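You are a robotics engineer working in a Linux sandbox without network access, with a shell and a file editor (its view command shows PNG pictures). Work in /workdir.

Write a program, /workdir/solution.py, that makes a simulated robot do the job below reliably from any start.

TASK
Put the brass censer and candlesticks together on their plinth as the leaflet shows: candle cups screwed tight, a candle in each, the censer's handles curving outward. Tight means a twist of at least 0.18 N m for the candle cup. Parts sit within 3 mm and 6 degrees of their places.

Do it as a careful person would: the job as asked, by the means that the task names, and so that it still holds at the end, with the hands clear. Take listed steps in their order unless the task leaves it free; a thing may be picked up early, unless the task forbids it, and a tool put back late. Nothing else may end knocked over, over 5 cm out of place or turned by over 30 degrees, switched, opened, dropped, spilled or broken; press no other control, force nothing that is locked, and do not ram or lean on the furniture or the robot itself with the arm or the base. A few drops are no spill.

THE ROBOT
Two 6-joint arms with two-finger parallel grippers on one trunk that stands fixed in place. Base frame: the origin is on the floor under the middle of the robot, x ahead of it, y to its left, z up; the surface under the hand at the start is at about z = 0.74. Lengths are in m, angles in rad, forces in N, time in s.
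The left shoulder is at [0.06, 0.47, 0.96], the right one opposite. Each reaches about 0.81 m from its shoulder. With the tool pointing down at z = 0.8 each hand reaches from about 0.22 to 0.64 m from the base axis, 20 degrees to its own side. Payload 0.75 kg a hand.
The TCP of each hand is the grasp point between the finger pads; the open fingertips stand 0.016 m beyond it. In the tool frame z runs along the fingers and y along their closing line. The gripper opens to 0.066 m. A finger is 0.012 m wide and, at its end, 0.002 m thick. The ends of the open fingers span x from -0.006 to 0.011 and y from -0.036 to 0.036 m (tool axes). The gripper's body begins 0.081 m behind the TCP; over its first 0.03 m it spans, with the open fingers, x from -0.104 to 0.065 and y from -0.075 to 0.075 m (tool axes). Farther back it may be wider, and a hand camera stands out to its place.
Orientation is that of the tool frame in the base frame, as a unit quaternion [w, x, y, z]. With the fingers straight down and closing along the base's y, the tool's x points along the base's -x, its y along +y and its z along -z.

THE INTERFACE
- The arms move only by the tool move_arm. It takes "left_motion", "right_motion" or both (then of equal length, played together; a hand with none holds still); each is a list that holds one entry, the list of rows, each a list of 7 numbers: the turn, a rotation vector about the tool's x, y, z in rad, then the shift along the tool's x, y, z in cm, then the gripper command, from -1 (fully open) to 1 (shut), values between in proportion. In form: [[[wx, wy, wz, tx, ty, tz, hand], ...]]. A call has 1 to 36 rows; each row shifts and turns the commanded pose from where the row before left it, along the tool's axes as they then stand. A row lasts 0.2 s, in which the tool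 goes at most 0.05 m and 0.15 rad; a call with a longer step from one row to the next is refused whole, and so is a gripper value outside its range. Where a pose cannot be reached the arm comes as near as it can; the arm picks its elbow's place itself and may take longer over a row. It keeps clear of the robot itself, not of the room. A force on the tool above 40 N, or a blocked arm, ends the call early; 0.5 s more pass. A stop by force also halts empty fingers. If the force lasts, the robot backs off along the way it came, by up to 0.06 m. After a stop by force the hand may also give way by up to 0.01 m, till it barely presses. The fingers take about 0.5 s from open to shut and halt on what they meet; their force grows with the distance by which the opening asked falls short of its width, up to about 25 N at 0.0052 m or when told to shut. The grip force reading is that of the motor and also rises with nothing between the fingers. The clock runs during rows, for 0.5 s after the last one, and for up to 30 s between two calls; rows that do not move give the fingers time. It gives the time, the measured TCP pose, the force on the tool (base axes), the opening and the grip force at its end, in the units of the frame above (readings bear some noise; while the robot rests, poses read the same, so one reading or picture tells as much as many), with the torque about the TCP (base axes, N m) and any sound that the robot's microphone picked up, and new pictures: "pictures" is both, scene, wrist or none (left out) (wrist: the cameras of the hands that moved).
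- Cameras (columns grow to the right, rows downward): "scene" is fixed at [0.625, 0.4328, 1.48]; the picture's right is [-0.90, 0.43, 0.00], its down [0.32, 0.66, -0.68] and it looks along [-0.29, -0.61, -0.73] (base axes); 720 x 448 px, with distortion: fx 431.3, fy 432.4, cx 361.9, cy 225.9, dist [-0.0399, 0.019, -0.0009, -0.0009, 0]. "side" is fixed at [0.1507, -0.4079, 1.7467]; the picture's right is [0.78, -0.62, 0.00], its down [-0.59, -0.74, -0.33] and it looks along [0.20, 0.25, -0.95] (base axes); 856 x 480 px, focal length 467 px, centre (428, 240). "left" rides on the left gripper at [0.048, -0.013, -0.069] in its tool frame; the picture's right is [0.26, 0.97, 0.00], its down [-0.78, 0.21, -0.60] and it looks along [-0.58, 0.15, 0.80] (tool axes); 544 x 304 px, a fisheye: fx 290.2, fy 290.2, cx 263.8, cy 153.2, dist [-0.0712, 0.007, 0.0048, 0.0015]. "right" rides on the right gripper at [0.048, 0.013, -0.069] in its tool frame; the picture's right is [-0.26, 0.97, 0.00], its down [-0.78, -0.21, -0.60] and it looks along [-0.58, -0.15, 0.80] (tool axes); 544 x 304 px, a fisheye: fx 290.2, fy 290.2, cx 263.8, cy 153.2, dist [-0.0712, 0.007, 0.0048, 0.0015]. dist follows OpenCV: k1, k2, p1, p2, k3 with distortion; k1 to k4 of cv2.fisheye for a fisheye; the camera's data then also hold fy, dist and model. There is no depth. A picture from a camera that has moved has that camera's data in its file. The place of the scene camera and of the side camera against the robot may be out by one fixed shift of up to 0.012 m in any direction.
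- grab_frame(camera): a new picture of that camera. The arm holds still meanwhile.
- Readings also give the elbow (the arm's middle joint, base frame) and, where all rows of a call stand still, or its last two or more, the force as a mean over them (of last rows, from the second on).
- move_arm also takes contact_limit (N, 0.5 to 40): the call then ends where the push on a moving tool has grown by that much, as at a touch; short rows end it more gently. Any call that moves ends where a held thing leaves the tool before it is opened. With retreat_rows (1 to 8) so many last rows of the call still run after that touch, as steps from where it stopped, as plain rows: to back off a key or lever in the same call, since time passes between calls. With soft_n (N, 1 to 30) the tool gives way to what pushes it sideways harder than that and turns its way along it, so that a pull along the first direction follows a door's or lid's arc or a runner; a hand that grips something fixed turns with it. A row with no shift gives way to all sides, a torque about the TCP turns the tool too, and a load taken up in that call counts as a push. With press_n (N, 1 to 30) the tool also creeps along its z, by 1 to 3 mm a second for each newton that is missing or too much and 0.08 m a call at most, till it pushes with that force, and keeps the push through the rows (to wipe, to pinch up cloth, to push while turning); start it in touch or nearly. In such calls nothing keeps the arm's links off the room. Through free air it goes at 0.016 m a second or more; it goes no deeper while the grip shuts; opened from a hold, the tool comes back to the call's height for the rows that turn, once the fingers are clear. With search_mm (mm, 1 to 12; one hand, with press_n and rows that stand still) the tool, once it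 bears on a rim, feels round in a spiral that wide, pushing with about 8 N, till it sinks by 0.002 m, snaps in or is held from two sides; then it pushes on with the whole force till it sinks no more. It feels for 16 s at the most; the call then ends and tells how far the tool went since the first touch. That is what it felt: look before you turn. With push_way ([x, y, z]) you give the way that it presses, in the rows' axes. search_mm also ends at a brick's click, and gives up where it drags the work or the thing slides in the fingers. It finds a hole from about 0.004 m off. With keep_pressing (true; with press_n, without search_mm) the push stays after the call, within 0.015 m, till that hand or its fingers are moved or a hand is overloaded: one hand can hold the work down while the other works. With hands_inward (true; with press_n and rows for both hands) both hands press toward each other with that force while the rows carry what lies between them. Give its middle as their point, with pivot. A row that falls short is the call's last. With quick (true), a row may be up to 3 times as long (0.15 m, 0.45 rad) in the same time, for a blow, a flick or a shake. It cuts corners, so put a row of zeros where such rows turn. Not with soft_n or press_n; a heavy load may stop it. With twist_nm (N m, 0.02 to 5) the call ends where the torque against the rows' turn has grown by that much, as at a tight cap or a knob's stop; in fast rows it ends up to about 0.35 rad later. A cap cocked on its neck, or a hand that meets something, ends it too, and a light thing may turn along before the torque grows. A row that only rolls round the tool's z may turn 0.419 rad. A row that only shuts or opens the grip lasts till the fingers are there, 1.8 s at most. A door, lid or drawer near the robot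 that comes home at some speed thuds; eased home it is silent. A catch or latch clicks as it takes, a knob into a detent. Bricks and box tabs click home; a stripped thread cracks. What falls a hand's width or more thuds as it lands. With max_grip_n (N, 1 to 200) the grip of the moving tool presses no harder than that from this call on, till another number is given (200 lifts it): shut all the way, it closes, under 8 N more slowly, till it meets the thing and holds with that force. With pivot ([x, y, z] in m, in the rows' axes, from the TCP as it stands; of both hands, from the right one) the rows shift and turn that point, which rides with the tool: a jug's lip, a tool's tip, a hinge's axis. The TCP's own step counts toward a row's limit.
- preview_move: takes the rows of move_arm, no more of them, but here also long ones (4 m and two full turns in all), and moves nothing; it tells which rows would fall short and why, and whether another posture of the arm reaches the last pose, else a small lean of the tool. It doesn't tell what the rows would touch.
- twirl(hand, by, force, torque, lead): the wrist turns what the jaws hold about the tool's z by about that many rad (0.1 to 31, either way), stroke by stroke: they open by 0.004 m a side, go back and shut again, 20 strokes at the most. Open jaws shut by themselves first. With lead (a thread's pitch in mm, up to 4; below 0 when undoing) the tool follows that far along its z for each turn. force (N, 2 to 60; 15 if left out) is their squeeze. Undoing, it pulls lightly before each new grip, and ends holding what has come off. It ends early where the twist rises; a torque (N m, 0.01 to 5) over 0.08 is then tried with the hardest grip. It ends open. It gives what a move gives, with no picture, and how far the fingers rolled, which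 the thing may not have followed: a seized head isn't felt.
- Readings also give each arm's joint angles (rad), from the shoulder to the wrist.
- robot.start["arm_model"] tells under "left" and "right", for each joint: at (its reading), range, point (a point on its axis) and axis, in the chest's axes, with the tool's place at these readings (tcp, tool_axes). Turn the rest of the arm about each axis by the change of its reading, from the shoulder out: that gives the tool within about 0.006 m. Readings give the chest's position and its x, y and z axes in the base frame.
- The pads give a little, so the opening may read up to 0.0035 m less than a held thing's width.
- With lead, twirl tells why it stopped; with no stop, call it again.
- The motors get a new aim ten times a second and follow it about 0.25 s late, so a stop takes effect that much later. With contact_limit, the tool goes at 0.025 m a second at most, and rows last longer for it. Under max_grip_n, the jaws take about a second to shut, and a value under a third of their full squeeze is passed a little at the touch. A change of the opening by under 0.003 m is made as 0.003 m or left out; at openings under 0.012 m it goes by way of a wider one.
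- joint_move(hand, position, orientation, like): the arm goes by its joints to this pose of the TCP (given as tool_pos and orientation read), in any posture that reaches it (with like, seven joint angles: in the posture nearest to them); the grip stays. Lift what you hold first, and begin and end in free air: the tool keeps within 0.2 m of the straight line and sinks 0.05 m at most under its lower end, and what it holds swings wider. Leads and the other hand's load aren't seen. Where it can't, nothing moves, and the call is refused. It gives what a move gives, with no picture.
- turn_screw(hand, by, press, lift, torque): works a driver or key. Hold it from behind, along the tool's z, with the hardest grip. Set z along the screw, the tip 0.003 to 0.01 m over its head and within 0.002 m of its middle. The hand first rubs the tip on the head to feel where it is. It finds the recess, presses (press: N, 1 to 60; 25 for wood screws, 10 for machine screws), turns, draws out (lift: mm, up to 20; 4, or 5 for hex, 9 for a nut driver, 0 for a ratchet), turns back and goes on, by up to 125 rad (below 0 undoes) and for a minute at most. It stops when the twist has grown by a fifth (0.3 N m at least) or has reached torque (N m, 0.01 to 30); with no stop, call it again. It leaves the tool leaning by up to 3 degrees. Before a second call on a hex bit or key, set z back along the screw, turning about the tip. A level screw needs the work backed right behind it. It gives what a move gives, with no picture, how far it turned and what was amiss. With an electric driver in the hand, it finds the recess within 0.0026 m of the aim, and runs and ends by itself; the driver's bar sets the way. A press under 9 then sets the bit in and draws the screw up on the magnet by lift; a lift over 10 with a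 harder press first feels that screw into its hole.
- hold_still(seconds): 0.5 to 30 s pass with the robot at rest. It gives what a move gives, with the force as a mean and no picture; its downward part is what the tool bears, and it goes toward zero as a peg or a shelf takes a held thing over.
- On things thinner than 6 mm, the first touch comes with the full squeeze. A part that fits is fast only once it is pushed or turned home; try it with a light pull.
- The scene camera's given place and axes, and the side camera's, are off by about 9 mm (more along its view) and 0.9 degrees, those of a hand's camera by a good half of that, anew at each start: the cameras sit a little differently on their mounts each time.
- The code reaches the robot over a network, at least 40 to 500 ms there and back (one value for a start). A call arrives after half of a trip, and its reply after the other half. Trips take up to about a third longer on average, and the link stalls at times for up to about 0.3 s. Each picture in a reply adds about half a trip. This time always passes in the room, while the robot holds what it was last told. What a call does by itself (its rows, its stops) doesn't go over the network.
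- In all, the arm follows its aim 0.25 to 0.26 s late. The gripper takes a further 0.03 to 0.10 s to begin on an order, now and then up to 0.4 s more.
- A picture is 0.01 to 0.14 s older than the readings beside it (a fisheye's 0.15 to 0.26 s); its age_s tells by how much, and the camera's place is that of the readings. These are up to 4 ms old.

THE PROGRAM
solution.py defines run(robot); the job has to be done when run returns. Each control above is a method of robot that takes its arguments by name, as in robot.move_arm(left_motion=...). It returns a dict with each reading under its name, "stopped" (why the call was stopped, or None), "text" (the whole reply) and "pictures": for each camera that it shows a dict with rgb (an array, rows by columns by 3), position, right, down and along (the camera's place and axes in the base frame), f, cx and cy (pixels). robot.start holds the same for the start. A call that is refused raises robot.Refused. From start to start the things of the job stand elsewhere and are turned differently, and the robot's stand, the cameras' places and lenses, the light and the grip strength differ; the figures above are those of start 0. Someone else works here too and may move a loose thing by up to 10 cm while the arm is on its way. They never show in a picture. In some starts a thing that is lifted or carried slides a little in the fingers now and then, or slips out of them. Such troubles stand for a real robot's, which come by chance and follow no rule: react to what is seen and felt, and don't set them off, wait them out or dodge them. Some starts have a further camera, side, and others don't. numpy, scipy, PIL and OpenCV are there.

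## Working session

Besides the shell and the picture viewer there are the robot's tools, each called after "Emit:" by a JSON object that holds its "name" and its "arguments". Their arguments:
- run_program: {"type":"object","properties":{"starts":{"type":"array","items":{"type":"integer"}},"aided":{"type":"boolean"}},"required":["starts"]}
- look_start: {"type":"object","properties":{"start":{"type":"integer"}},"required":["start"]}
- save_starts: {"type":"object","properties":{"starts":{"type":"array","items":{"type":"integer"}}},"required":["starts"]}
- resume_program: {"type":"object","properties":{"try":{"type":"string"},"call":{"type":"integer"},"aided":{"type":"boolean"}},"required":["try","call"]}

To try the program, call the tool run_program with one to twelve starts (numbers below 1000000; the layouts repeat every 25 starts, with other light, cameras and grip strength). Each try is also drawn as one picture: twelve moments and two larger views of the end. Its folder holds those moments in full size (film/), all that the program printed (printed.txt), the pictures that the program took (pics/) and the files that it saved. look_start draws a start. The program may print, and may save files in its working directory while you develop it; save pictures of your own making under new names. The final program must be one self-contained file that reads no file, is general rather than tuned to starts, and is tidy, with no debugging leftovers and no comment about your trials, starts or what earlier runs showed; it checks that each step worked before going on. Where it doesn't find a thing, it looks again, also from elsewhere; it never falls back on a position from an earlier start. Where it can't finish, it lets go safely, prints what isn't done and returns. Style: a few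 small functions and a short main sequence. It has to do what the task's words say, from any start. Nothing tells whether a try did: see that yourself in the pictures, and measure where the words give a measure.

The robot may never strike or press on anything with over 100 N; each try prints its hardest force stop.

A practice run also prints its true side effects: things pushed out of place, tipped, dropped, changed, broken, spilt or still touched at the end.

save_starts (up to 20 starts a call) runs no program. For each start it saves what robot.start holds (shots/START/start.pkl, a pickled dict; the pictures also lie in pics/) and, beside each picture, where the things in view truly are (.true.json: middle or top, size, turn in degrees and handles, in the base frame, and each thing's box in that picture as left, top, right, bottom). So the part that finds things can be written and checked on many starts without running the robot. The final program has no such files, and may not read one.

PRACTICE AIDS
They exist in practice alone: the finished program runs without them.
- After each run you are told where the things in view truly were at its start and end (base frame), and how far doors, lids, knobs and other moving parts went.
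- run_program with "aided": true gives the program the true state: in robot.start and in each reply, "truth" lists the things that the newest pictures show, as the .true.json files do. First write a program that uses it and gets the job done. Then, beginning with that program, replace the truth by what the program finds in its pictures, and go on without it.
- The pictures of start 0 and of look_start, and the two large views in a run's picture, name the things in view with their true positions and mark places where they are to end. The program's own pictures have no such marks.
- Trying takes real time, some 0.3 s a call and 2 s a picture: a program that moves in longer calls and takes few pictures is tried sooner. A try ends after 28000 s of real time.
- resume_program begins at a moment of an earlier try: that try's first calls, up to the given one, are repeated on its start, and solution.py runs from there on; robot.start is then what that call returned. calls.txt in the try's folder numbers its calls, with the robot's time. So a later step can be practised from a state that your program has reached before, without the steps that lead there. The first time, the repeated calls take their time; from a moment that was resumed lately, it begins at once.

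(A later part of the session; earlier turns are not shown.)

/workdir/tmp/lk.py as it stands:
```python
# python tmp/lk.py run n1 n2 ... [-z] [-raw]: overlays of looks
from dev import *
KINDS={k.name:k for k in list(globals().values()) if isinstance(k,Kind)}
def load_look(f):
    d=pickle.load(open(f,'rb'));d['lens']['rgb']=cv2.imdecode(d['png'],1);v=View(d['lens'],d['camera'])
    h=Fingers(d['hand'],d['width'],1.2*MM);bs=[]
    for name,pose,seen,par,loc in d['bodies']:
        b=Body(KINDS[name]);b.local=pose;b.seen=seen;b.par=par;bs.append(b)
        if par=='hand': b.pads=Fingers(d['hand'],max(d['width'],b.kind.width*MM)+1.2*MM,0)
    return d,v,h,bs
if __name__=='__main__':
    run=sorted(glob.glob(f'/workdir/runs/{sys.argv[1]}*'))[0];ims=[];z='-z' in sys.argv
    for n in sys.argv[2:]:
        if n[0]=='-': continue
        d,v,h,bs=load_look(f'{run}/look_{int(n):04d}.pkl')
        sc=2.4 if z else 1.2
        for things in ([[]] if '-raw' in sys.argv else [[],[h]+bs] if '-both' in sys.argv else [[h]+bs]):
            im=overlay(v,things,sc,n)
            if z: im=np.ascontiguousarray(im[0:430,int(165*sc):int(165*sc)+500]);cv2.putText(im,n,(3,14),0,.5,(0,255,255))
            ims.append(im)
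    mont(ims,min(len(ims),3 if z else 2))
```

```bash
cd /workdir; cat src/c_parts.py src/i_find.py src/i_stray.py src/l_screw.py src/z_harness.py build.py tmp/shift.py; cat tmp/d.sh
```

```text
# ---------------------------------------------------------------- the parts (mm, z up from the underside)

def spun(*profile, bore=0):
    """A turned solid from its (radius, height) profile, going up the outside."""
    return Solid([(bore, profile[0][1]), *profile, (bore, profile[-1][1])])


@dataclass(eq=False)
class Kind:
    name: str
    shape: Shape
    period: float = 0       # the least turn that leaves it the same; 0 for a round thing
    matter: str = 'brass'
    grip: tuple = (0, 0)    # the x and z at which the fingers take it
    width: float = 0        # its width there
    flats: tuple = ()       # unless it is round, the ways to take it: bearing (degrees), x, z and a drawback
    bearer: object = None   # the kind on which it goes
    seat: tuple = (0, 0)    # its x and z there
    entry: float = 0        # how far above its seat it first meets its bearer
    thread: float = 0       # how far it is screwed down from its seat

    @property
    def pinch(self):
        return np.array([self.grip[0], 0, self.grip[1]]) * MM


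PLINTH = Kind('plinth', Shape(
    block(155.4, 52, (4.8, 26)), block((-156.3, -119.2), 55.9, (0, 10)), block((119.2, 156.3), 55.9, (0, 10)),
    block(29.8, 22.6, (20, 26), hollow=True),
    block((-137.8, -86.9), 25.6, (20, 26), hollow=True), block((86.9, 137.8), 25.6, (20, 26), hollow=True),
    pitch=4, polished=False), np.pi, 'rosewood')
PEDESTAL = Kind('pedestal', Shape(
    block(28.9, 21.9, (0, 13.2)), spun((18.5, 13.2), (19.7, 17.1), (12.7, 22), (12.9, 27.2), (17.5, 33.7)),
    block(7.7, 4.6, (33.7, 46.3)), pitch=2), np.pi,
    grip=(0, 43), width=15, flats=((90, 0, 43, 0), (270, 0, 43, 0)), bearer=PLINTH, seat=(0, 20), entry=6)
BOWL = Kind('bowl', Shape(
    spun((16.4, 0), (17.9, 3.3), (29.6, 15.6), (30, 23.2), (30, 32.6), (24.8, 41.8), (27.2, 50), (21.5, 50),
         (19.3, 18.3)),
    block((-47, -25), 8.9, (18.1, 35.6)), block((25, 47), 8.9, (18.1, 35.6)),
    block((-43.6, -34.9), 5.2, (20.5, 35.6), hollow=True), block((34.9, 43.6), 5.2, (20.5, 35.6), hollow=True),
    pitch=2), np.pi, grip=(0, 49), width=54, bearer=PEDESTAL, seat=(0, 34), entry=12)
HANDLE = Kind('handle', Shape(block(4.2, 4.8, (0, 13.7)), Solid(
    [(-4, 13.7), (4, 13.7), (4, 27.7), (8.6, 39.3), (18.2, 47.2), (20.1, 54.3), (15.4, 57.7), (3.6, 49.9),
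     (-3.1, 33.7)], (-5.7, 5.7))), 2 * np.pi,
    grip=(3.5, 40), width=11.5, flats=((0, 3.5, 40, 0), (180, 3.5, 40, 3), (90, 0, 25, 4), (270, 0, 25, 4)),
    bearer=BOWL, seat=(39.2, 20.5), entry=15)
LID = Kind('lid', Shape(
    spun((18.4, 0), (18.1, 6), (26.1, 6), (26.4, 15.3), (21.9, 22.4), (9.3, 28.2), (9.3, 30.6), (2.4, 30.6),
         (2.4, 42.2)), pitch=2), grip=(0, 39.5), width=4.6, bearer=BOWL, seat=(0, 44), entry=6)
FINIAL = Kind('finial', Shape(
    spun((8.7, 0), (8.5, 2.3), (7.4, 6.7), (8.5, 8.3), (11.2, 14.4), (7.5, 23.1), (0.3, 32.2))),
    grip=(0, 15), width=21, bearer=LID, seat=(0, 31), entry=11)
FOOT = Kind('candlestick foot', Shape(
    block(24.8, 24.8, (0, 14.2)), spun((21.3, 14.2), (21.7, 17.6), (16.6, 20.8), (17.1, 25.9), (3, 25.9), (3, 103.9)),
    pitch=2), np.pi / 2, grip=(0, 85), width=6, bearer=PLINTH, seat=(112.3, 20), entry=6)
STEM = Kind('stem', Shape(
    spun((8, 0), (11.4, 2.4), (8.7, 5.3), (13.8, 14.3), (13.8, 19.4), (13.2, 24.7), (5.6, 43.3), (8.4, 47.3),
         (10.9, 51.1), (8, 53), (9.5, 55.9), bore=3.7)),
    grip=(0, 19), width=27.8, bearer=FOOT, seat=(0, 27), entry=77)
PAN = Kind('drip pan', Shape(
    spun((10, 0), (28.7, 2.4), (29.1, 12), (27, 12), (25, 6.5), (13.3, 6.4), (11.1, 9.9), bore=3.7),
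    pitch=2.5), grip=(0, 11), width=57, bearer=FOOT, seat=(0, 83), entry=21)
CUP = Kind('candle cup', Shape(
    spun((8, 0), (10.5, 2), (8.2, 4.6), (12.1, 10.2), (13.1, 25.1), (14.3, 28.6), (9.2, 28.6), (8.3, 14.9))),
    grip=(0, 18), width=25.5, bearer=FOOT, seat=(0, 98), entry=6.5, thread=4.6)
CANDLE = Kind('candle', Shape(spun((8, 0), (7.9, 53.4), (3, 60)), pitch=2, polished=False), matter='wax',
              grip=(0, 42), width=16, bearer=CUP, seat=(0, 14.9), entry=14)
HANDLE_RACK = Kind('handle rack', Shape(block(14, 50.2, (0, 17.6)), pitch=3, polished=False), np.pi, 'wood')
CANDLE_RACK = Kind('candle rack', Shape(block(15.1, 50.1, (0, 14.2)), pitch=3, polished=False), np.pi, 'wood')

TABLE, TRAY = 0.740, 0.744
CENSER_PARTS = (PEDESTAL, BOWL, LID, FINIAL, HANDLE_RACK)
CANDLESTICK_PARTS = (FOOT, STEM, PAN, CUP, CANDLE_RACK)
ORDER = (PEDESTAL, BOWL, HANDLE, LID, FINIAL, FOOT, STEM, PAN, CUP, CANDLE)
PAIRS = (HANDLE, FOOT, STEM, PAN, CUP, CANDLE)
PEGGED = (FINIAL, STEM, PAN, CUP)
RACKED = {HANDLE_RACK: HANDLE, CANDLE_RACK: CANDLE}
RACK_HOLES = [frame(np.array([0, y, 2.5]) * MM) for y in (-30, 30)]


# ---------------------------------------------------------------- finding things

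def seeds(view, kind, places, others):
    """Poses among the places at which the kind's material fills its shape in the view, the best first."""
    shape, rated = kind.shape, []
    places = places[view.shows(places + shape.middle) & (length(places - view.eye) < 0.38 + shape.size / 3)]
    places = places[~hidden(view.eye, places + shape.middle + 0.2 * unit(places + shape.middle - view.eye), others)]
    for angle in np.arange(0, kind.period or 0.1, 25 * DEG) if len(places) else ():
        spokes = apply(frame(turn=UP * angle), shape.dots[::1 + len(shape.dots) // 30] - shape.middle)
        inside, around = (view.sample(view.matter[kind.matter], view.project(
            places[:, None] + shape.middle + reach * spokes)).mean(1) for reach in (0.6, 1.6))
        rated += [(rate, frame(place, UP * angle)) for rate, place in zip(inside - 0.4 * around, places) if rate > 0.35]
    return [pose for _, pose in sorted(rated, key=lambda pair: -pair[0])[:120]]


def guesses(view, kind, area, others):
    """A few rough poses within the area (x range, y range) at which the kind's rim lies on the view's edges."""
    spacing = max(0.014, kind.shape.size / 5)
    level = TABLE if kind is PLINTH else TRAY
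    places = np.stack(np.meshgrid(*(np.arange(*ends, spacing) for ends in area), [level]), -1).reshape(-1, 3)
    spread = spread_of(np.array([1, 1, 0]) * spacing / MM / 2.5, (0, 0, 10 * bool(kind.period)))
    rated, best = [], []
    for pose in seeds(view, kind, places, others):
        trace = Trace(view, kind, pose, others, most=60)
        if trace.rim.sum() >= 12:
            nudge = trace.seek(spread, 150)
            rated.append((trace.rate(nudge[None], 2.5)[0] * min(1, trace.extent / 120), nudged(pose, nudge)))
    for _, pose in sorted(rated, key=lambda pair: -pair[0]):
        if sum(length(pose[:3, 3] - other[:3, 3]) < spacing for other in best) < 1 + bool(kind.period):
            best.append(pose)
    return best[:6]


def merit(view, kind, found):
    """How sure a fit is of a thing that stands free: its edges met, its material, and enough of it in sight."""
    if found is None:
        return 0
    hull = cv2.convexHull(np.float32(view.project(apply(found.pose, kind.shape.dots))))
    return found.met * found.border * min(1, found.extent / (0.75 * cv2.arcLength(hull, True)))


def printed(view, place):
    """Whether a place at the back lies amid white paper in the view, as the pictures on the leaflet do."""
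    ring = place + 0.04 * np.array(turned(np.eye(4), 0))[None, :, :3, 0]
    return place[0] > 0.55 and view.sample(view.matter['paper'], view.project(ring)).mean() > 0.12


def matches(arm, view, kinds, area, least):
    """The merit, kind and pose of each likely thing in the view that is not known yet, the surest first."""
    world, found = arm.world, []
    others = [arm.fingers(), *world.bodies]
    for kind in kinds:
        for pose in guesses(view, kind, area, others):
            link = world.motion(arm, pose[:3, 3])
            spread = link @ world.cov @ link.T + spread_of((3, 3, 1.5), (0.3, 0.3, 4))
            fitted = fit(view, kind, pose, spread, others)
            if (rate := merit(view, kind, fitted)) > least and not printed(view, pose[:3, 3]):
                ray = fitted.pose[:3, 3] - view.eye
                place = view.eye + ray * (pose[2, 3] - view.eye[2]) / ray[2]
                found.append((rate, kind, frame(place, UP * heading(fitted.pose))))
            dbg('match', kind.name, pose[:2, 3] * 1000, round(float(rate), 2)) if rate > 0.45 else 0
    return sorted(found, key=lambda match: -match[0])


def covered(view, kind, pose, bodies):
    """Whether a known thing takes up the place of this one in the view."""
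    middle = view.project(apply(pose, kind.shape.middle))
    hulls = (cv2.convexHull(np.float32(view.project(body.dots))) for body in bodies if body.kind not in RACKED)
    return any(cv2.pointPolygonTest(hull, middle.tolist(), False) >= 0 for hull in hulls)


def missing(world, kinds):
    return [kind for kind in kinds if len(world.of_kind(kind)) < 1 + (kind in PAIRS)]


def discover(arm, view, kinds, area, least):
    """Notes the missing things that show in the view, and drops the loose ones that are not there after all."""
    world = arm.world
    for body in world.bodies:
        laden = body.root.kind is PLINTH and any(b.parent is body.root for b in world.bodies)
        if body.misses >= min(2, body.sightings) and body.seen is False and not laden:
            dbg('forget', body.kind.name)
            world.forget(body)
    for _, kind, pose in matches(arm, view, missing(world, kinds), area, least):
        if missing(world, [kind]) and not covered(view, kind, pose, world.bodies):
            spread = spread_of((4, 4, 0.3 if kind is PLINTH else 1.5), (0.1, 0.1, 4))
            body = world.put(Body(kind), None, pose, spread)
            if not world.measure(arm, view, body):
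                world.forget(body)


def recognise(arm, view, kind, parent, seat, least=0.4):
    """Notes a missing part if it stands at this pose on the parent, and which way round."""
    world, spread = arm.world, spread_of((1, 1, 0.7 + kind.thread / 2), (1.5, 1.5, 3))
    poses = [parent.pose @ seat @ frame(turn=UP * turn) for turn in (0, np.pi)]
    if missing(world, [kind]) and all(length(b.place - poses[0][:3, 3]) > 0.02 for b in world.of_kind(kind)):
        fits = [fit(view, kind, pose, spread, [arm.fingers(), *world.bodies]) for pose in poses]
        rates = [found.met * found.border if found else 0 for found in fits]
        dbg('recognise', kind.name, np.round(rates, 2))
        if max(rates) > least:
            world.measure(arm, view, world.put(Body(kind), parent, poses[np.argmax(rates)], spread))


# ---------------------------------------------------------------- finding a part in any attitude

def unexplained(view, kind, bodies):
    """How much each pixel looks like the kind's material; undecided where known things of that material are."""
    image = view.matter[kind.matter].copy()
    if kind.matter == 'wax':
        image = ramp(image, 0.5, 0.9)
    for body in bodies:
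        if body.kind.matter == kind.matter:
            hull = cv2.convexHull(np.int32(view.project(body.dots)))
            cv2.fillConvexPoly(image, hull, 0.4)
            cv2.polylines(image, [hull], True, 0.4, 3)
    return image


def patches(view, kind, bodies, area):
    """Places within the area (x range, y range) at which something unknown of the kind's material shows."""
    cell = 0.003
    grid = np.stack(np.meshgrid(*(np.arange(*ends, cell) for ends in area), [TRAY + 0.01]), -1)[:, :, 0]
    shown = view.shows(grid) & (length(grid - view.eye) < 0.42) & (grid[..., 0] > 0.22)
    shown &= view.sample(unexplained(view, kind, bodies), view.project(grid)) > 0.6
    count, labels, stats, _ = cv2.connectedComponentsWithStats(cv2.morphologyEx(
        np.uint8(shown), cv2.MORPH_OPEN, np.ones((2, 2))))
    sizes = stats[:, cv2.CC_STAT_AREA] * cell ** 2 / kind.shape.size ** 2
    places = [grid[labels == label].mean(0) for label in range(1, count) if 0.035 < sizes[label] < 2]
    return [place for place in places if not printed(view, place)]


def attitudes(views, kind, bodies, place, count=800):
    """Differing poses near a place at which a part's shape lies within its material in all views, the best first."""
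    shape, draws = kind.shape, np.random.default_rng(0)
    spokes = draws.permutation(shape.dots)[:50] - shape.middle
    images = [cv2.GaussianBlur(unexplained(view, kind, bodies), (0, 0), 2) for view in views]

    def rate(turns, middles):
        points = middles[:, None] + spokes @ np.swapaxes(turns, 1, 2)
        within = np.mean([view.sample(image, view.project(points)) for view, image in zip(views, images)], (0, 2))
        return within - 20 * np.maximum(TABLE - points[..., 2].min(1), 0)

    turns = Rotation.random(count, draws).as_matrix()
    turns[::8] = Rotation.from_rotvec(np.outer(draws.uniform(0, 2 * np.pi, count // 8), UP)).as_matrix()
    middles = [*place[:2], TRAY] - np.outer((turns[:, 2] @ spokes.T).min(1), UP)
    rates = rate(turns, middles)
    for scale in np.geomspace(1, 0.1, 40):
        other_turns = Rotation.from_rotvec(draws.normal(size=(count, 3)) * 0.2 * scale).as_matrix() @ turns
        other_middles = middles + draws.normal(size=(count, 3)) * 0.006 * scale
        other_rates = rate(other_turns, other_middles)
        better = other_rates > rates
        turns[better], middles[better], rates[better] = other_turns[better], other_middles[better], other_rates[better]
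    telling, poses = [0, 2] if kind.period > np.pi else [2], []
    for best in np.argsort(-rates):
        if all(length((pose[:3, :3] - turns[best])[:, telling].T).max() > 0.5 for pose in poses):
            poses.append(frame(middles[best] - turns[best] @ shape.middle, turns[best]))
    return poses


def levelled(kind, pose):
    """The pose set upright if it nearly is, or else, for a round part, spun till its y axis lies level."""
    axis = pose[:3, 2]
    if lean(pose) < 6 * DEG:
        return frame(pose[:3, 3], UP * heading(pose))
    if kind.period:
        return pose
    return frame(pose[:3, 3], UP * np.arctan2(axis[1], axis[0])) @ frame(turn=(0, lean(pose), 0))


def fit_views(views, kind, bodies, pose):
    """Fits a part to several views at once; gives its merit and its pose."""
    noise = spread_of(0.7, 0.2)
    for shift, turn in ((2, 6), (1, 3), (0.3, 0.5)):
        swing = carried(-pose[:3, :3] @ kind.shape.middle)
        spread = swing @ spread_of(shift, turn) @ swing.T
        fits = [fit(view, kind, pose, spread + noise, [view.fingers, *bodies]) for view in views]
        info, told = np.linalg.inv(spread), np.zeros(6)
        for found in filter(None, fits):
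            kept = np.linalg.inv(np.eye(6) + found.info @ noise)
            info, told = info + kept @ found.info, told + kept @ found.told
        pose = nudged(pose, np.linalg.solve(info, told))
    return np.mean([found.met * (0.5 + found.border / 2) if found else 0 for found in fits]), pose


def likeliest(views, kind, bodies, place, more):
    """The merit and pose of the part that the views show near a place; more are further poses to be tried."""
    poses = attitudes(views, kind, bodies, place)[:12]
    poses += [frame([*apply(pose, kind.shape.middle)[:2], TABLE + 0.002]) for pose in poses[:3]]

    def belief(rate, pose):
        afloat = apply(pose, kind.shape.dots)[:, 2].min() - TRAY - 0.006
        return rate - 0.06 * (lean(pose) > 120 * DEG) - np.clip(10 * afloat, 0, 0.1), pose

    return max((belief(*fit_views(views, kind, bodies, pose)) for pose in poses + more), key=lambda pair: pair[0])


# ---------------------------------------------------------------- screwing

TIGHT = 0.18    # N m


def arc(arm, cup, way):
    """The joint path on which the hand goes on round a cup's axis, clockwise (1) or back (-1), as far as is free."""
    room, boxes, path = Room(arm.world, cup), hand_boxes(opening_for(CUP)), [arm.joints]
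    for angle in way * np.arange(0.1, 2.95, 0.1):
        if lean(arm.pose) > np.pi - 4 * DEG:
            pose = arm.hand_at(arm.joints + np.eye(6)[5] * angle)[0]
        else:
            pose = frame(cup.place, -UP * angle) @ frame(-cup.place) @ arm.pose
        joints, miss = arm.solve(pose, path[-1])
        if miss > 0.3 * MM or room.clearance(pose, boxes) < 2 * MM:
            break
        path.append(joints)
    return path[1:] if len(path) > 2 else []


def regrip(arm, cup, shift=0.0):
    """Opens the fingers, goes back round the cup and takes it anew, shifted this far toward the pads' middle."""
    arm.set_opening(opening_for(CUP))
    arm.relax()
    arm.world.loosen(cup, spread_of((0.2, 0.2, 1), 0.2))
    while path := arc(arm, cup, -1):
        arm.follow(path)
    seize(arm, cup, fingertip(CUP) + [shift, 0, 0])
    arm.dip(0.004)


def run_down(arm, cup):
    """Turns a cup on as far as the hand can go; tells by how many turns, and whether it has caught."""
    turns, caught = 0, False
    while not caught and (path := arc(arm, cup, 1)):
        before = heading(arm.pose)
        caught = not arm.follow(path, 0.5, free=False, twist_nm=0.1)
        turns += (before - heading(arm.pose) + 0.1) % (2 * np.pi) / (2 * np.pi)
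        dbg('stroke %d%% turns' % (100 * turns), caught, round(arm.twist * 100), round(arm.width / MM, 1), arm.joints, cup.local[:3, 3] * 1000)
    return turns, caught


def tighten(arm, cup, foot):
    """Screws down the cup between the fingers, stroke by stroke, till a slow turn meets the twist of a tight one."""
    arm.world.put(cup, foot, cup.pose, spread_of(0.5, 0.5))
    arm.dip(0.004)
    turns, tries = 0, 0
    while turns < 9 and tries < 8:
        stroke, caught = run_down(arm, cup)
        turns += max(stroke, 0.1)
        regrip(arm, cup, 2 * MM * caught)
        if caught:
            twist, tries = TIGHT + np.clip(0.05 - 0.01 * tries, 0.01, 0.04), tries + 1
            before = arm.joints  # dbg
            tight = not arm.follow(arc(arm, cup, 1)[:4] or [arm.joints], 0.2, free=False, twist_nm=twist)
            dbg('firm', tight, round(twist * 100), round(arm.twist * 100), round((arm.joints - before)[5] * 1000), round(arm.width / MM, 1))
            if tight:
                return
            regrip(arm, cup)
    raise Trouble('the candle cup does not get tight')


def screw_on(arm, cup, foot):
    """Takes hold of a cup that sits on its rod, unless it is in the hand, screws it tight and lets go."""
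    if arm.load is None:
        grasp = Planner(arm, cup).plan(cup.pose, [cup.pose])[1]
        approach(arm, cup, grasp)
        seize(arm, cup, fingertip(CUP))
    tighten(arm, cup, foot)
    release(arm, cup, foot)


import pickle, time, os, io, traceback
np.set_printoptions(suppress=True, linewidth=220, precision=2)
U = np.array([1e3, 1e3, 1e3, 57.3, 57.3, 57.3])
LOG, LOOKS, BASE = [], [0], [0]
def dbg(*a):
    with open('dbg.txt', 'a') as f: print('[%d]' % (BASE[0] + len(LOG)), *a, file=f)
def short(b): return b.kind.name.split()[-1][:4]
import builtins
def print(*a, **k): builtins.print(*a, **k) if 'file' in k else builtins.print('[%d]' % (BASE[0] + len(LOG)), *[str(x)[:90] for x in a])
class Spy:
    def __init__(s, robot): s.robot, s.start, s.Refused = robot, robot.start, robot.Refused
    def __getattr__(s, name):
        def call(**kw):
            r = getattr(s.robot, name)(**kw)
            LOG.append((name, kw, {k: v for k, v in r.items() if k != 'pictures'}))
            if r.get('stopped'): dbg('STOP', name, r['stopped'])
            if r.get('heard'): dbg('SOUND', r['heard'])
            return r
        return call
_study = World.study
def study(self, arm, view):
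    before = arm.camera; n = BASE[0] + len(LOG)
    _study(self, arm, view)
    held = arm.load
    dbg('look', arm.side[0], (gap(arm.camera, before) * U).round(1), ' '.join('%s%s%d/%d' % (short(b), '+' if b.seen else '!', b.found.met * 100, b.found.border * 100) for b in self.bodies if b.seen is False or b.seen and (b.parent is not None or length(b.place - arm.place) < .09)))
    ids = {b: i for i, b in enumerate(self.bodies)}
    pickle.dump(dict(n=n, side=arm.side, png=cv2.imencode('.png', view.lens['rgb'])[1], lens={k: v for k, v in view.lens.items() if k != 'rgb'}, camera=arm.camera, before=before, hand=arm.pose, width=arm.width,
        joints=arm.joints, slack=arm.slack, aim=arm.aim, errors=arm.errors, read=arm.read,
        bodies=[(b.kind.name, b.pose, b.seen, 'hand' if b.parent is arm else ids.get(b.parent), b.local) for b in self.bodies]), open('look_%04d.pkl' % n, 'wb'))
World.study = study
def _names(): return {id(v): k for k, v in globals().items() if isinstance(v, (Kind, type))}
def save_state(tag, state):
    names = _names(); names[id(state.left.robot)] = 'robot'
    class P(pickle.Pickler):
        def persistent_id(s, o): return names.get(id(o))
    for a in state.arms: a.reply = {k: v for k, v in a.reply.items() if k != 'pictures'}
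    P(open('state_%04d.pkl' % (BASE[0] + len(LOG)), 'wb')).dump(state); dbg('state saved', tag)
def load_state(data, robot):
    class Q(pickle.Unpickler):
        def persistent_load(s, k): return robot if k == 'robot' else globals()[k]
    return Q(io.BytesIO(data)).load()
def run(robot):
    t = time.time()
    try: main(Spy(robot))
    except Exception: dbg(traceback.format_exc()); builtins.print(traceback.format_exc()[-400:])
    pickle.dump(({k: v for k, v in robot.start.items()}, LOG), open('log.pkl', 'wb')); print('real %.0f s, cpu %.0f s, calls %d' % (time.time() - t, time.process_time(), len(LOG)))
RESUME = None
def resumed(robot):
    if RESUME is None: return Job(robot)
    BASE[0] = RESUME[1]
    return load_state(open('/workdir/runs/%s/state_%04d.pkl' % RESUME, 'rb').read(), robot)

Arm.twist = property(lambda self: -self.read[:3, 2] @ self.reply[self.side + '_moment'])
"""python build.py [experiment.py | RUN:CALL]...: dev build; python build.py final: tidy build."""
import glob, re, sys
src = ''.join(open(f).read() for f in sorted(glob.glob('/workdir/src/[a-y]_*.py')))
if 'final' in sys.argv:
    src = ''.join(l for l in src.splitlines(True) if not l.lstrip().startswith('dbg(') and not l.rstrip().endswith('# dbg')).rstrip() + '\n'
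else:
    src = src.replace('job, failures = Job(robot)', 'job, failures = resumed(robot)')
    src += '\nmain = run\n' + open('/workdir/src/z_harness.py').read()
    for arg in sys.argv[1:]:
        if ':' in arg: src += 'RESUME = (%r, %s)\n' % (sorted(glob.glob('/workdir/runs/%s*' % arg.split(':')[0]))[0].split('/')[-1], arg.split(':')[1])
        else: src += open(arg).read()
compile(src, 'solution.py', 'exec')
open('/workdir/solution.py', 'w').write(src); print(len(src.splitlines()), 'lines')
# practice only: makes the program believe things to be elsewhere, as if someone had moved them
ORDER = ORDER[:7]
SHIFTED = []
def dice(robot): return np.random.default_rng(int(abs(robot.start['left_tool_pos'][0] * 1e4) + abs(robot.start['right_tool_pos'][1] * 1e4)))
def shift(world, body, rng):
    others = np.concatenate([b.dots for b in world.bodies if b.root is not body and not isinstance(b.parent, Arm)])[:, :2]
    for _ in range(300):
        a = rng.uniform(0, 6.28); step = np.r_[rng.uniform(.03, .1) * np.array([np.cos(a), np.sin(a)]), 0, 0, 0, rng.uniform(-.4, .4)]
        pose = nudged(body.pose, step); dots = apply(pose, body.kind.shape.dots)[:, :2]
        if KDTree(others).query(dots)[0].min() > .02 and .25 < pose[0, 3] < .54 and pose[1, 3] > -.66:
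            body.local = pose; dbg('PRACTICE SHIFT', body.kind.name, step * U); return
_carry, _insert = Job.carry, insert
def carry(self, part, bearer, seat):
    rng = dice(self.left.robot)
    picks = {rng.choice([PEDESTAL, BOWL, HANDLE, HANDLE, LID, FINIAL]), rng.choice([FOOT, STEM])}
    if part.kind in picks and part.kind not in SHIFTED:
        SHIFTED.append(part.kind); shift(self.world, part.root, rng)
    _carry(self, part, bearer, seat)
Job.carry = carry
def insert(arm, parent, seat):
    rng = dice(arm.robot); rng.random(9)
    if parent and parent.root.kind is PLINTH and PLINTH not in SHIFTED and arm.load.kind is rng.choice(ORDER):
        SHIFTED.append(PLINTH); shift(arm.world, parent.root, rng)
    _insert(arm, parent, seat)
Job.check = lambda self: None
#!/bin/bash
# d.sh run(_start) from to [exclude regex]
awk -v a=${2:-0} -v b=${3:-99999} '{n=$1; gsub(/[\[\]]/,"",n); if (n+0>=a && n+0<=b || $1 !~ /^\[/) print}' /workdir/runs/$1/dbg.txt | grep -v "match\|travel h" | grep -v "${4:-XXXX}" | sed -E 's/ +/ /g; s/\[ /[/g; s/([0-9]\.[0-9])[0-9]+/\1/g' | cut -c1-130
```

```bash
cd /workdir; bash tmp/d.sh 028_start143 335 420 "line"; echo ------; bash tmp/d.sh 028_start144 930 1000 "line"; echo -----; bash tmp/d.sh 028_start145 660 740 "line"
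```

```text
[336] look r [-0.6 -1.3 0.7 0.6 0. 0. ] 
[338] look r [0. -0.5 -0.3 0.4 -0.1 0. ] lid+78/94
[340] look r [0.3 -0.1 -0.4 0.1 0. 0. ] lid+77/95 fini+80/96
[342] look r [-0.2 0.1 -0.5 0. -0.1 0. ] lid+74/93 fini+80/97
[342] pick off [-0.3 0.0 -0.9]
[344] closed 5.3 29.9
[345] look r [-0. -0.1 -0.1 -0. -0. 0. ] lid+78/98 fini+81/98
[347] look r [-0.3 -0. -0.4 0. -0.1 -0. ] lid+81/98
[347] in hand True [-0.6 0.1 -0.6 0.8 -0.0 -0.0] 5.3
[352] look r [0.5 0.4 0.1 -0.2 0. 0. ] lid+73/80 bowl+81/96 hand+82/91
[354] look r [-0.1 0.1 0. 0. 0. -0. ] lid+75/83 bowl+78/90 hand+79/93 hand+81/92
[356] stays lid [-0.8 -0.6 0.7 -2.1 3.6 -0.2] 46 78 77
[356] look r [-0. 0.1 -0.1 -0.1 -0. 0.1] lid+76/92 bowl+79/96 hand+79/97 hand+77/92
[358] stays lid [-0.9 -0.6 0.6 -2.3 3.9 -0.4 ] 55 76 75
[358] look r [0.1 0.1 0.1 -0. 0. -0. ] lid+74/86 bowl+79/93 hand+80/94 hand+76/93
[361] down 0 0 [0.5 0.5 4.7 -0.2 -0.0 0.1]
[362] down 0 0 [-0.8 -0.1 0.0 -0.5 0.5 0.3]
[363] down 0 0 [-1.0 -0.3 -0.9 -0.6 0.6 0.3]
[364] down 1 0 [-1.1 -0.3 -1.1 -0.6 0.6 0.3]
[365] down 2 0 [-1.1 -0.3 -1.1 -0.6 0.6 0.3]
[367] look r [-0. -0.1 0.3 0. 0.1 0. ] lid+72/92 bowl+75/92 hand+78/92 hand+80/94
[367] lowered lid 0 [-1.2 -0.4 -0.6 -0.8 0.8 0.3]
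[369] look r [0.1 0.1 0. -0.1 0. -0. ] lid+72/86 bowl+77/91 hand+81/98 hand+81/93
[371] look r [0.1 0.3 0.1 0.1 -0. -0.1] lid+73/88 bowl+74/98 hand+82/97 hand+81/92
[371] left lid True [-0.8 -0.5 -0.0] 0.7
[371] state saved finial
[371] plan finial cost 0.3 0 0 lid
[375] look r [-0.1 0.5 -0.3 -0.1 0.1 0. ] 
[377] look r [0.2 0.2 -0.2 -0. 0.2 -0. ] fini+78/95
[379] look r [0. 0. 0. 0. 0. 0.] fini!13/0
[381] look r [0. 0. 0. 0. 0. 0.] fini!11/0
[381] pick off [0.7 -0.1 2.5]
[383] closed 0.0 22.4
[383] TROUBLE the finial is not between the fingers
[384] state saved finial
[389] look r [1.1 -0.6 0.3 0.1 0.5 -0.4] 
[393] look r [0.1 -0.2 0.1 0.1 0. -0.1] 
[397] look r [0. 0. 0. 0. 0. 0.] 
[401] look r [-0.2 -0.2 -0.1 0. 0. -0. ] 
[405] look r [-0.3 -0.1 -0.3 0.1 -0.2 0.1] 
[405] examined finial [482.7 -613.2] merit 79 [480.3 -616.1 741.2] lean 0
[405] plan finial cost 0.3 1 0 lid
[409] look r [0.3 0.4 -0.4 0. 0. 0. ] 
[411] look r [-0. 0.1 -1.1 -0. -0. 0. ] fini+74/93
[413] look r [0. -0.1 -0.3 0. -0.1 0. ] fini+73/89
[415] look r [0.4 -0. -0.9 -0. -0. 0. ] fini+73/84
[417] pick off [-0.2 0.7 -1.0]
[419] closed 19.2 29.5
[420] look r [0. 0. 0. 0. 0. 0.] fini+68/85
------
[931] look r [0. 0.1 0. -0.1 0. 0. ] lid+74/96
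[931] pick off [0.9 0.0 2.2]
[933] closed 5.3 22.4
[934] look r [-0. 0.1 0.1 0. -0. -0. ] lid+78/98
[936] look r [-0. -0. 0. -0. -0. 0.] lid+81/98
[936] in hand True [-0.4 -0. -0.6 0.7 -0. -0.0] 5.3
[941] look r [0. 0.3 -0.6 0.2 0.1 -0. ] hand+74/98 bowl+81/96 lid+71/79
[943] look r [0.1 0.3 0.4 0. 0.1 0.1] hand+83/98 bowl+72/92 lid+74/84
[945] look r [-0.5 0.2 -0.1 0. -0.1 -0. ] hand+82/95 bowl+78/92 lid+74/83
[947] look r [-0.3 0.4 0.2 -0.1 -0. -0. ] hand+77/93 bowl+77/97 lid+72/91
[950] down 0 0 [-0.0 -0.4 6.2 -0.0 0.2 0.1]
[951] down 0 0 [-0.8 -1.0 3.2 -0.2 0.5 0.1]
[952] down 0 0 [-1.0 -1.6 0.6 -0.5 0.9 0.1]
[953] down 1 0 [-1.1 -1.7 0.0 -0.5 0.9 0.1]
[954] down 2 0 [-1.1 -1.9 0.0 -0.5 0.9 0.1]
[956] look r [0.1 0.1 -0.2 0. -0. 0. ] hand+80/94 bowl+72/94 lid+71/87
[956] lowered lid 0 [-0.9 -0.6 -0.0 0.1 0.3 0.1]
[958] look r [-0.2 0.2 -0. -0. -0. 0. ] hand+81/95 bowl+70/88 lid+74/91
[960] look r [-0.2 -0.1 0.2 -0. -0. 0.1] hand+83/96 bowl+76/98 lid+70/96
[960] left lid True [-1. -0.3 0.4] 0.6
[960] state saved finial
[960] plan finial cost 0.3 0 0 lid
[964] look r [0.2 -0.2 -0.5 -0.2 -0.1 -0.1] 
[966] look r [0.2 -0.5 0. 0.2 0.1 0.1] fini+76/94
[968] look r [0. 0. 0. 0. 0. 0.] fini!1/0
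[970] look r [0. 0. 0. 0. 0. 0.] fini!1/0
[971] pick off [0.7 -0.4 0.5]
[973] closed 0.0 16.3
[973] TROUBLE the finial is not between the fingers
[974] state saved finial
[979] look r [0.7 0.8 -0.2 -0. 0.2 -0.2] 
[983] look r [0. 0. 0. 0. 0. 0.] 
[987] look r [-0.4 0.1 -0.2 0. 0.1 0. ] 
[991] look r [0.3 0.2 -0.4 0.1 -0.1 -0.1] 
[995] look r [-0.6 0.2 0.2 -0.1 -0. 0. ] 
[995] examined finial [363.4 -521.4] merit 74 [358.5 -523.9 741.9] lean 2
[995] plan finial cost 0.4 1 0 lid
[999] look r [-0. 0.2 0.2 -0.1 -0.1 0. ] 
-----
[660] down 1 0 [-0.2 0.1 5.2 -0.2 -0.0 -0.1]
[661] down 2 0 [0.0 -0.0 4.8 -0.1 -0.0 -0.1]
[663] look r [-0.7 0.1 0.8 0.2 -0.1 -0. ] foot+72/68 hand+80/87
[663] lowered candlestick foot 0 [-0.4 0.5 5.6 0.0 -0.1 -0.1]
[665] look r [-0.4 -0.6 0.5 0.2 -0.1 0.1] foot+69/66
[667] look r [0.5 0. -0.4 -0. 0.1 -0. ] foot+70/63
[669] down 0 0 [-0.3 0.2 5.5 -0.1 -0.1 0.2]
[670] down 0 0 [0.3 1.3 3.5 -0.1 0. 0.0]
[671] down 0 0 [-1.0 1.1 1.0 -0.2 0.2 0.0]
[672] down 1 0 [-1.1 1.3 0.8 -0.1 0.3 0.0]
[673] down 2 0 [-0.9 1.3 0.8 -0.1 0.3 0.0]
[675] look r [-0.5 -0.1 0.5 0. -0.1 0.1] foot+74/59 hand+78/84
[675] lowered candlestick foot 1 [-0.6 1.2 1.4 -0.3 -0.0 0.1]
[677] look r [-0.2 0.1 0.1 0. -0.1 -0. ] foot+78/75 hand+81/87
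[679] look r [-0.6 -0.4 0.3 0.1 -0.1 0.1] foot+81/89
[679] left candlestick foot True [-0.5 1.1 1.4] 0.2
[679] state saved stem
[679] near left stem cost 2.8 (14, 14, array([0.2, 0.0, 0.7]))
[687] look l [-0.1 0.1 1.5 0.2 -0.1 0. ] pede+64/59 bowl+62/75 foot+77/82
[689] look l [-0.4 -0.4 -1.1 -0. -0. 0.1] stem+77/76 cand+81/78 pede+65/68 foot+68/91
[691] look l [0.2 0.2 -0.5 -0.1 -0. 0. ] stem+72/74 cand+81/74 foot+57/88
[693] look l [0. 0.1 -0.2 0. 0. -0. ] cup+83/100 stem+67/69 cand+80/56 plin!61/19
[696] pick off [-0.1 1.1 -3.8 ]
[698] look l [-0.2 -0.1 -0.1 0.1 -0. -0. ] cup+83/100 stem+70/74 cand+80/65
[705] pick off [3.1 -3.4 12.6 ]
[707] look l [0.3 -0. 0.2 0. 0.1 -0.1] stem+70/73 cand+81/62
[711] pick off [0.9 -1.4 6.1]
[712] closed 44.0 0.1
[712] TROUBLE the stem is not between the fingers
[712] state saved stem
[717] look l [-0.3 -0.2 0.2 0.1 -0.1 0.1] cand+83/81 cand+83/87
[721] look l [-0.2 0.2 0.1 0. -0.2 0.1] cand+81/83 pede+71/78 foot+78/94
[725] look l [-0.1 -0.1 -0. 0.1 -0.1 0.1] cand+81/73 cand+81/79 pede+64/47 foot+75/74
[729] look l [-1.2 1.1 -1.1 -0.3 -0.3 -0.1] cand+83/73 foot+78/88
[733] look l [-0.6 -0.3 -0.6 0.1 -0.3 0.1] cand+81/74 cand+80/72
[733] examined stem [468.2 -21.4] merit 73 [454.7 -19.8 744.7] lean 0
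[733] near left stem cost 5.6 (21, 21, array([0.2, 0.0, 0.7]))
[738] look l [-0.2 0.6 0.1 -0.1 -0.2 -0. ] cand+82/70 cand+81/82 pede+72/90 foot+76/67
[740] look l [0. -0.5 -0.2 0. -0.2 -0. ] cand+82/73 cand+83/83 foot+76/76 stem+74/89
```

```bash
cd /workdir; cat tmp/ov.py; ls runs/028_start143 | head -100 | tr '\n' ' '; grep -n PRACTICE runs/028_start*/dbg.txt
```

```text
from lk import *
ims=[]
for a in sys.argv[1:]:
  r,ns=a.split(':');run=sorted(glob.glob(f'/workdir/runs/{r}*'))[0];fs=sorted(glob.glob(run+'/look_*.pkl'))
  for n in ns.split(','):
    f=[f for f in fs if int(f[-8:-4])<=int(n)][-1];d,v,h,bs=load_look(f);ims.append(overlay(v,[h]+bs,.9,f[-8:-4]))
mont(ims,3)
bare.npz calls.txt dbg.txt film film.png log.pkl look_0037.pkl look_0041.pkl look_0045.pkl look_0050.pkl look_0054.pkl look_0059.pkl look_0064.pkl look_0068.pkl look_0076.pkl look_0080.pkl look_0084.pkl look_0088.pkl look_0092.pkl look_0096.pkl look_0101.pkl look_0105.pkl look_0109.pkl look_0116.pkl look_0118.pkl look_0120.pkl look_0122.pkl look_0131.pkl look_0133.pkl look_0138.pkl look_0140.pkl look_0142.pkl look_0144.pkl look_0150.pkl look_0152.pkl look_0154.pkl look_0164.pkl look_0166.pkl look_0168.pkl look_0172.pkl look_0174.pkl look_0176.pkl look_0178.pkl look_0183.pkl look_0185.pkl look_0190.pkl look_0192.pkl look_0194.pkl look_0196.pkl look_0204.pkl look_0206.pkl look_0208.pkl look_0218.pkl look_0220.pkl look_0222.pkl look_0226.pkl look_0228.pkl look_0233.pkl look_0238.pkl look_0242.pkl look_0246.pkl look_0248.pkl look_0250.pkl look_0252.pkl look_0256.pkl look_0258.pkl look_0264.pkl look_0266.pkl look_0268.pkl look_0270.pkl look_0283.pkl look_0285.pkl look_0287.pkl look_0292.pkl look_0294.pkl look_0296.pkl look_0298.pkl look_0302.pkl look_0304.pkl look_0309.pkl look_0311.pkl look_0313.pkl look_0315.pkl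 look_0328.pkl look_0330.pkl look_0332.pkl look_0336.pkl look_0338.pkl look_0340.pkl look_0342.pkl look_0345.pkl look_0347.pkl look_0352.pkl look_0354.pkl look_0356.pkl look_0358.pkl look_0367.pkl look_0369.pkl look_0371.pkl look_0375.pkl runs/028_start135/dbg.txt:288:[354] PRACTICE SHIFT lid [-17.2   31.6    0.     0.     0.    -8.26]
runs/028_start135/dbg.txt:470:[577] PRACTICE SHIFT plinth [-17.2   31.6    0.     0.     0.    -8.26]
runs/028_start135/dbg.txt:595:[746] PRACTICE SHIFT stem [-67.01 -64.77   0.     0.     0.   -12.01]
runs/028_start137/dbg.txt:95:[127] PRACTICE SHIFT plinth [-37.33 -12.83   0.     0.     0.    10.61]
runs/028_start137/dbg.txt:296:[383] PRACTICE SHIFT finial [-36.52  -6.18   0.     0.     0.    -5.14]
runs/028_start137/dbg.txt:465:[608] PRACTICE SHIFT stem [ -8.43 -42.89   0.     0.     0.    -0.36]
runs/028_start140/dbg.txt:179:[222] PRACTICE SHIFT bowl [-74.99 -52.18   0.     0.     0.    19.41]
runs/028_start140/dbg.txt:380:[475] PRACTICE SHIFT candlestick foot [-13.87  34.71   0.     0.     0.     8.25]
runs/028_start140/dbg.txt:547:[711] PRACTICE SHIFT plinth [-13.87  34.71   0.     0.     0.     8.25]
runs/028_start143/dbg.txt:174:[222] PRACTICE SHIFT handle rack [72.74 10.19  0.    0.    0.   -0.09]
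runs/028_start143/dbg.txt:352:[448] PRACTICE SHIFT candlestick foot [-24.51 -37.17   0.     0.     0.    -2.48]
runs/028_start143/dbg.txt:547:[719] PRACTICE SHIFT plinth [ 40.73 -20.42   0.     0.     0.    -7.29]
runs/028_start144/dbg.txt:612:[737] PRACTICE SHIFT plinth [-70.99 -34.42   0.     0.     0.   -17.89]
runs/028_start144/dbg.txt:731:[894] PRACTICE SHIFT lid [-33.83 -57.1    0.     0.     0.    -6.21]
runs/028_start144/dbg.txt:942:[1174] PRACTICE SHIFT stem [-33.83 -57.1    0.     0.     0.    -6.21]
runs/028_start145/dbg.txt:229:[298] PRACTICE SHIFT lid [-60.85 -11.36   0.     0.     0.    10.51]
runs/028_start145/dbg.txt:297:[387] PRACTICE SHIFT plinth [-43.07 -11.11   0.     0.     0.   -17.44]
runs/028_start145/dbg.txt:369:[486] PRACTICE SHIFT candlestick foot [  2.44 -59.1    0.     0.     0.     6.09]
runs/028_start156/dbg.txt:144:[187] PRACTICE SHIFT handle rack [-41.44 -28.01   0.     0.     0.    12.92]
runs/028_start156/dbg.txt:325:[403] PRACTICE SHIFT candlestick foot [-41.44 -28.01   0.     0.     0.    12.92]
runs/028_start156/dbg.txt:361:[464] PRACTICE SHIFT plinth [-21.3  -36.27   0.     0.     0.   -13.33]
runs/028_start158/dbg.txt:189:[245] PRACTICE SHIFT handle rack [-67.09 -27.23   0.     0.     0.    10.91]
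runs/028_start158/dbg.txt:383:[482] PRACTICE SHIFT candlestick foot [ -8.38 -31.58   0.     0.     0.     0.49]
runs/028_start158/dbg.txt:525:[675] PRACTICE SHIFT plinth [ 9.63 61.22  0.    0.    0.   -4.51]
```

```bash
cd /workdir/tmp; python ov.py 028_start143:375,377,379 028_start144:964,966,968 >/dev/null 2>&1; ls -la a.png
```

```text
-rw-r--r-- 1 agent agent 1104562 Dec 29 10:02 a.png
```

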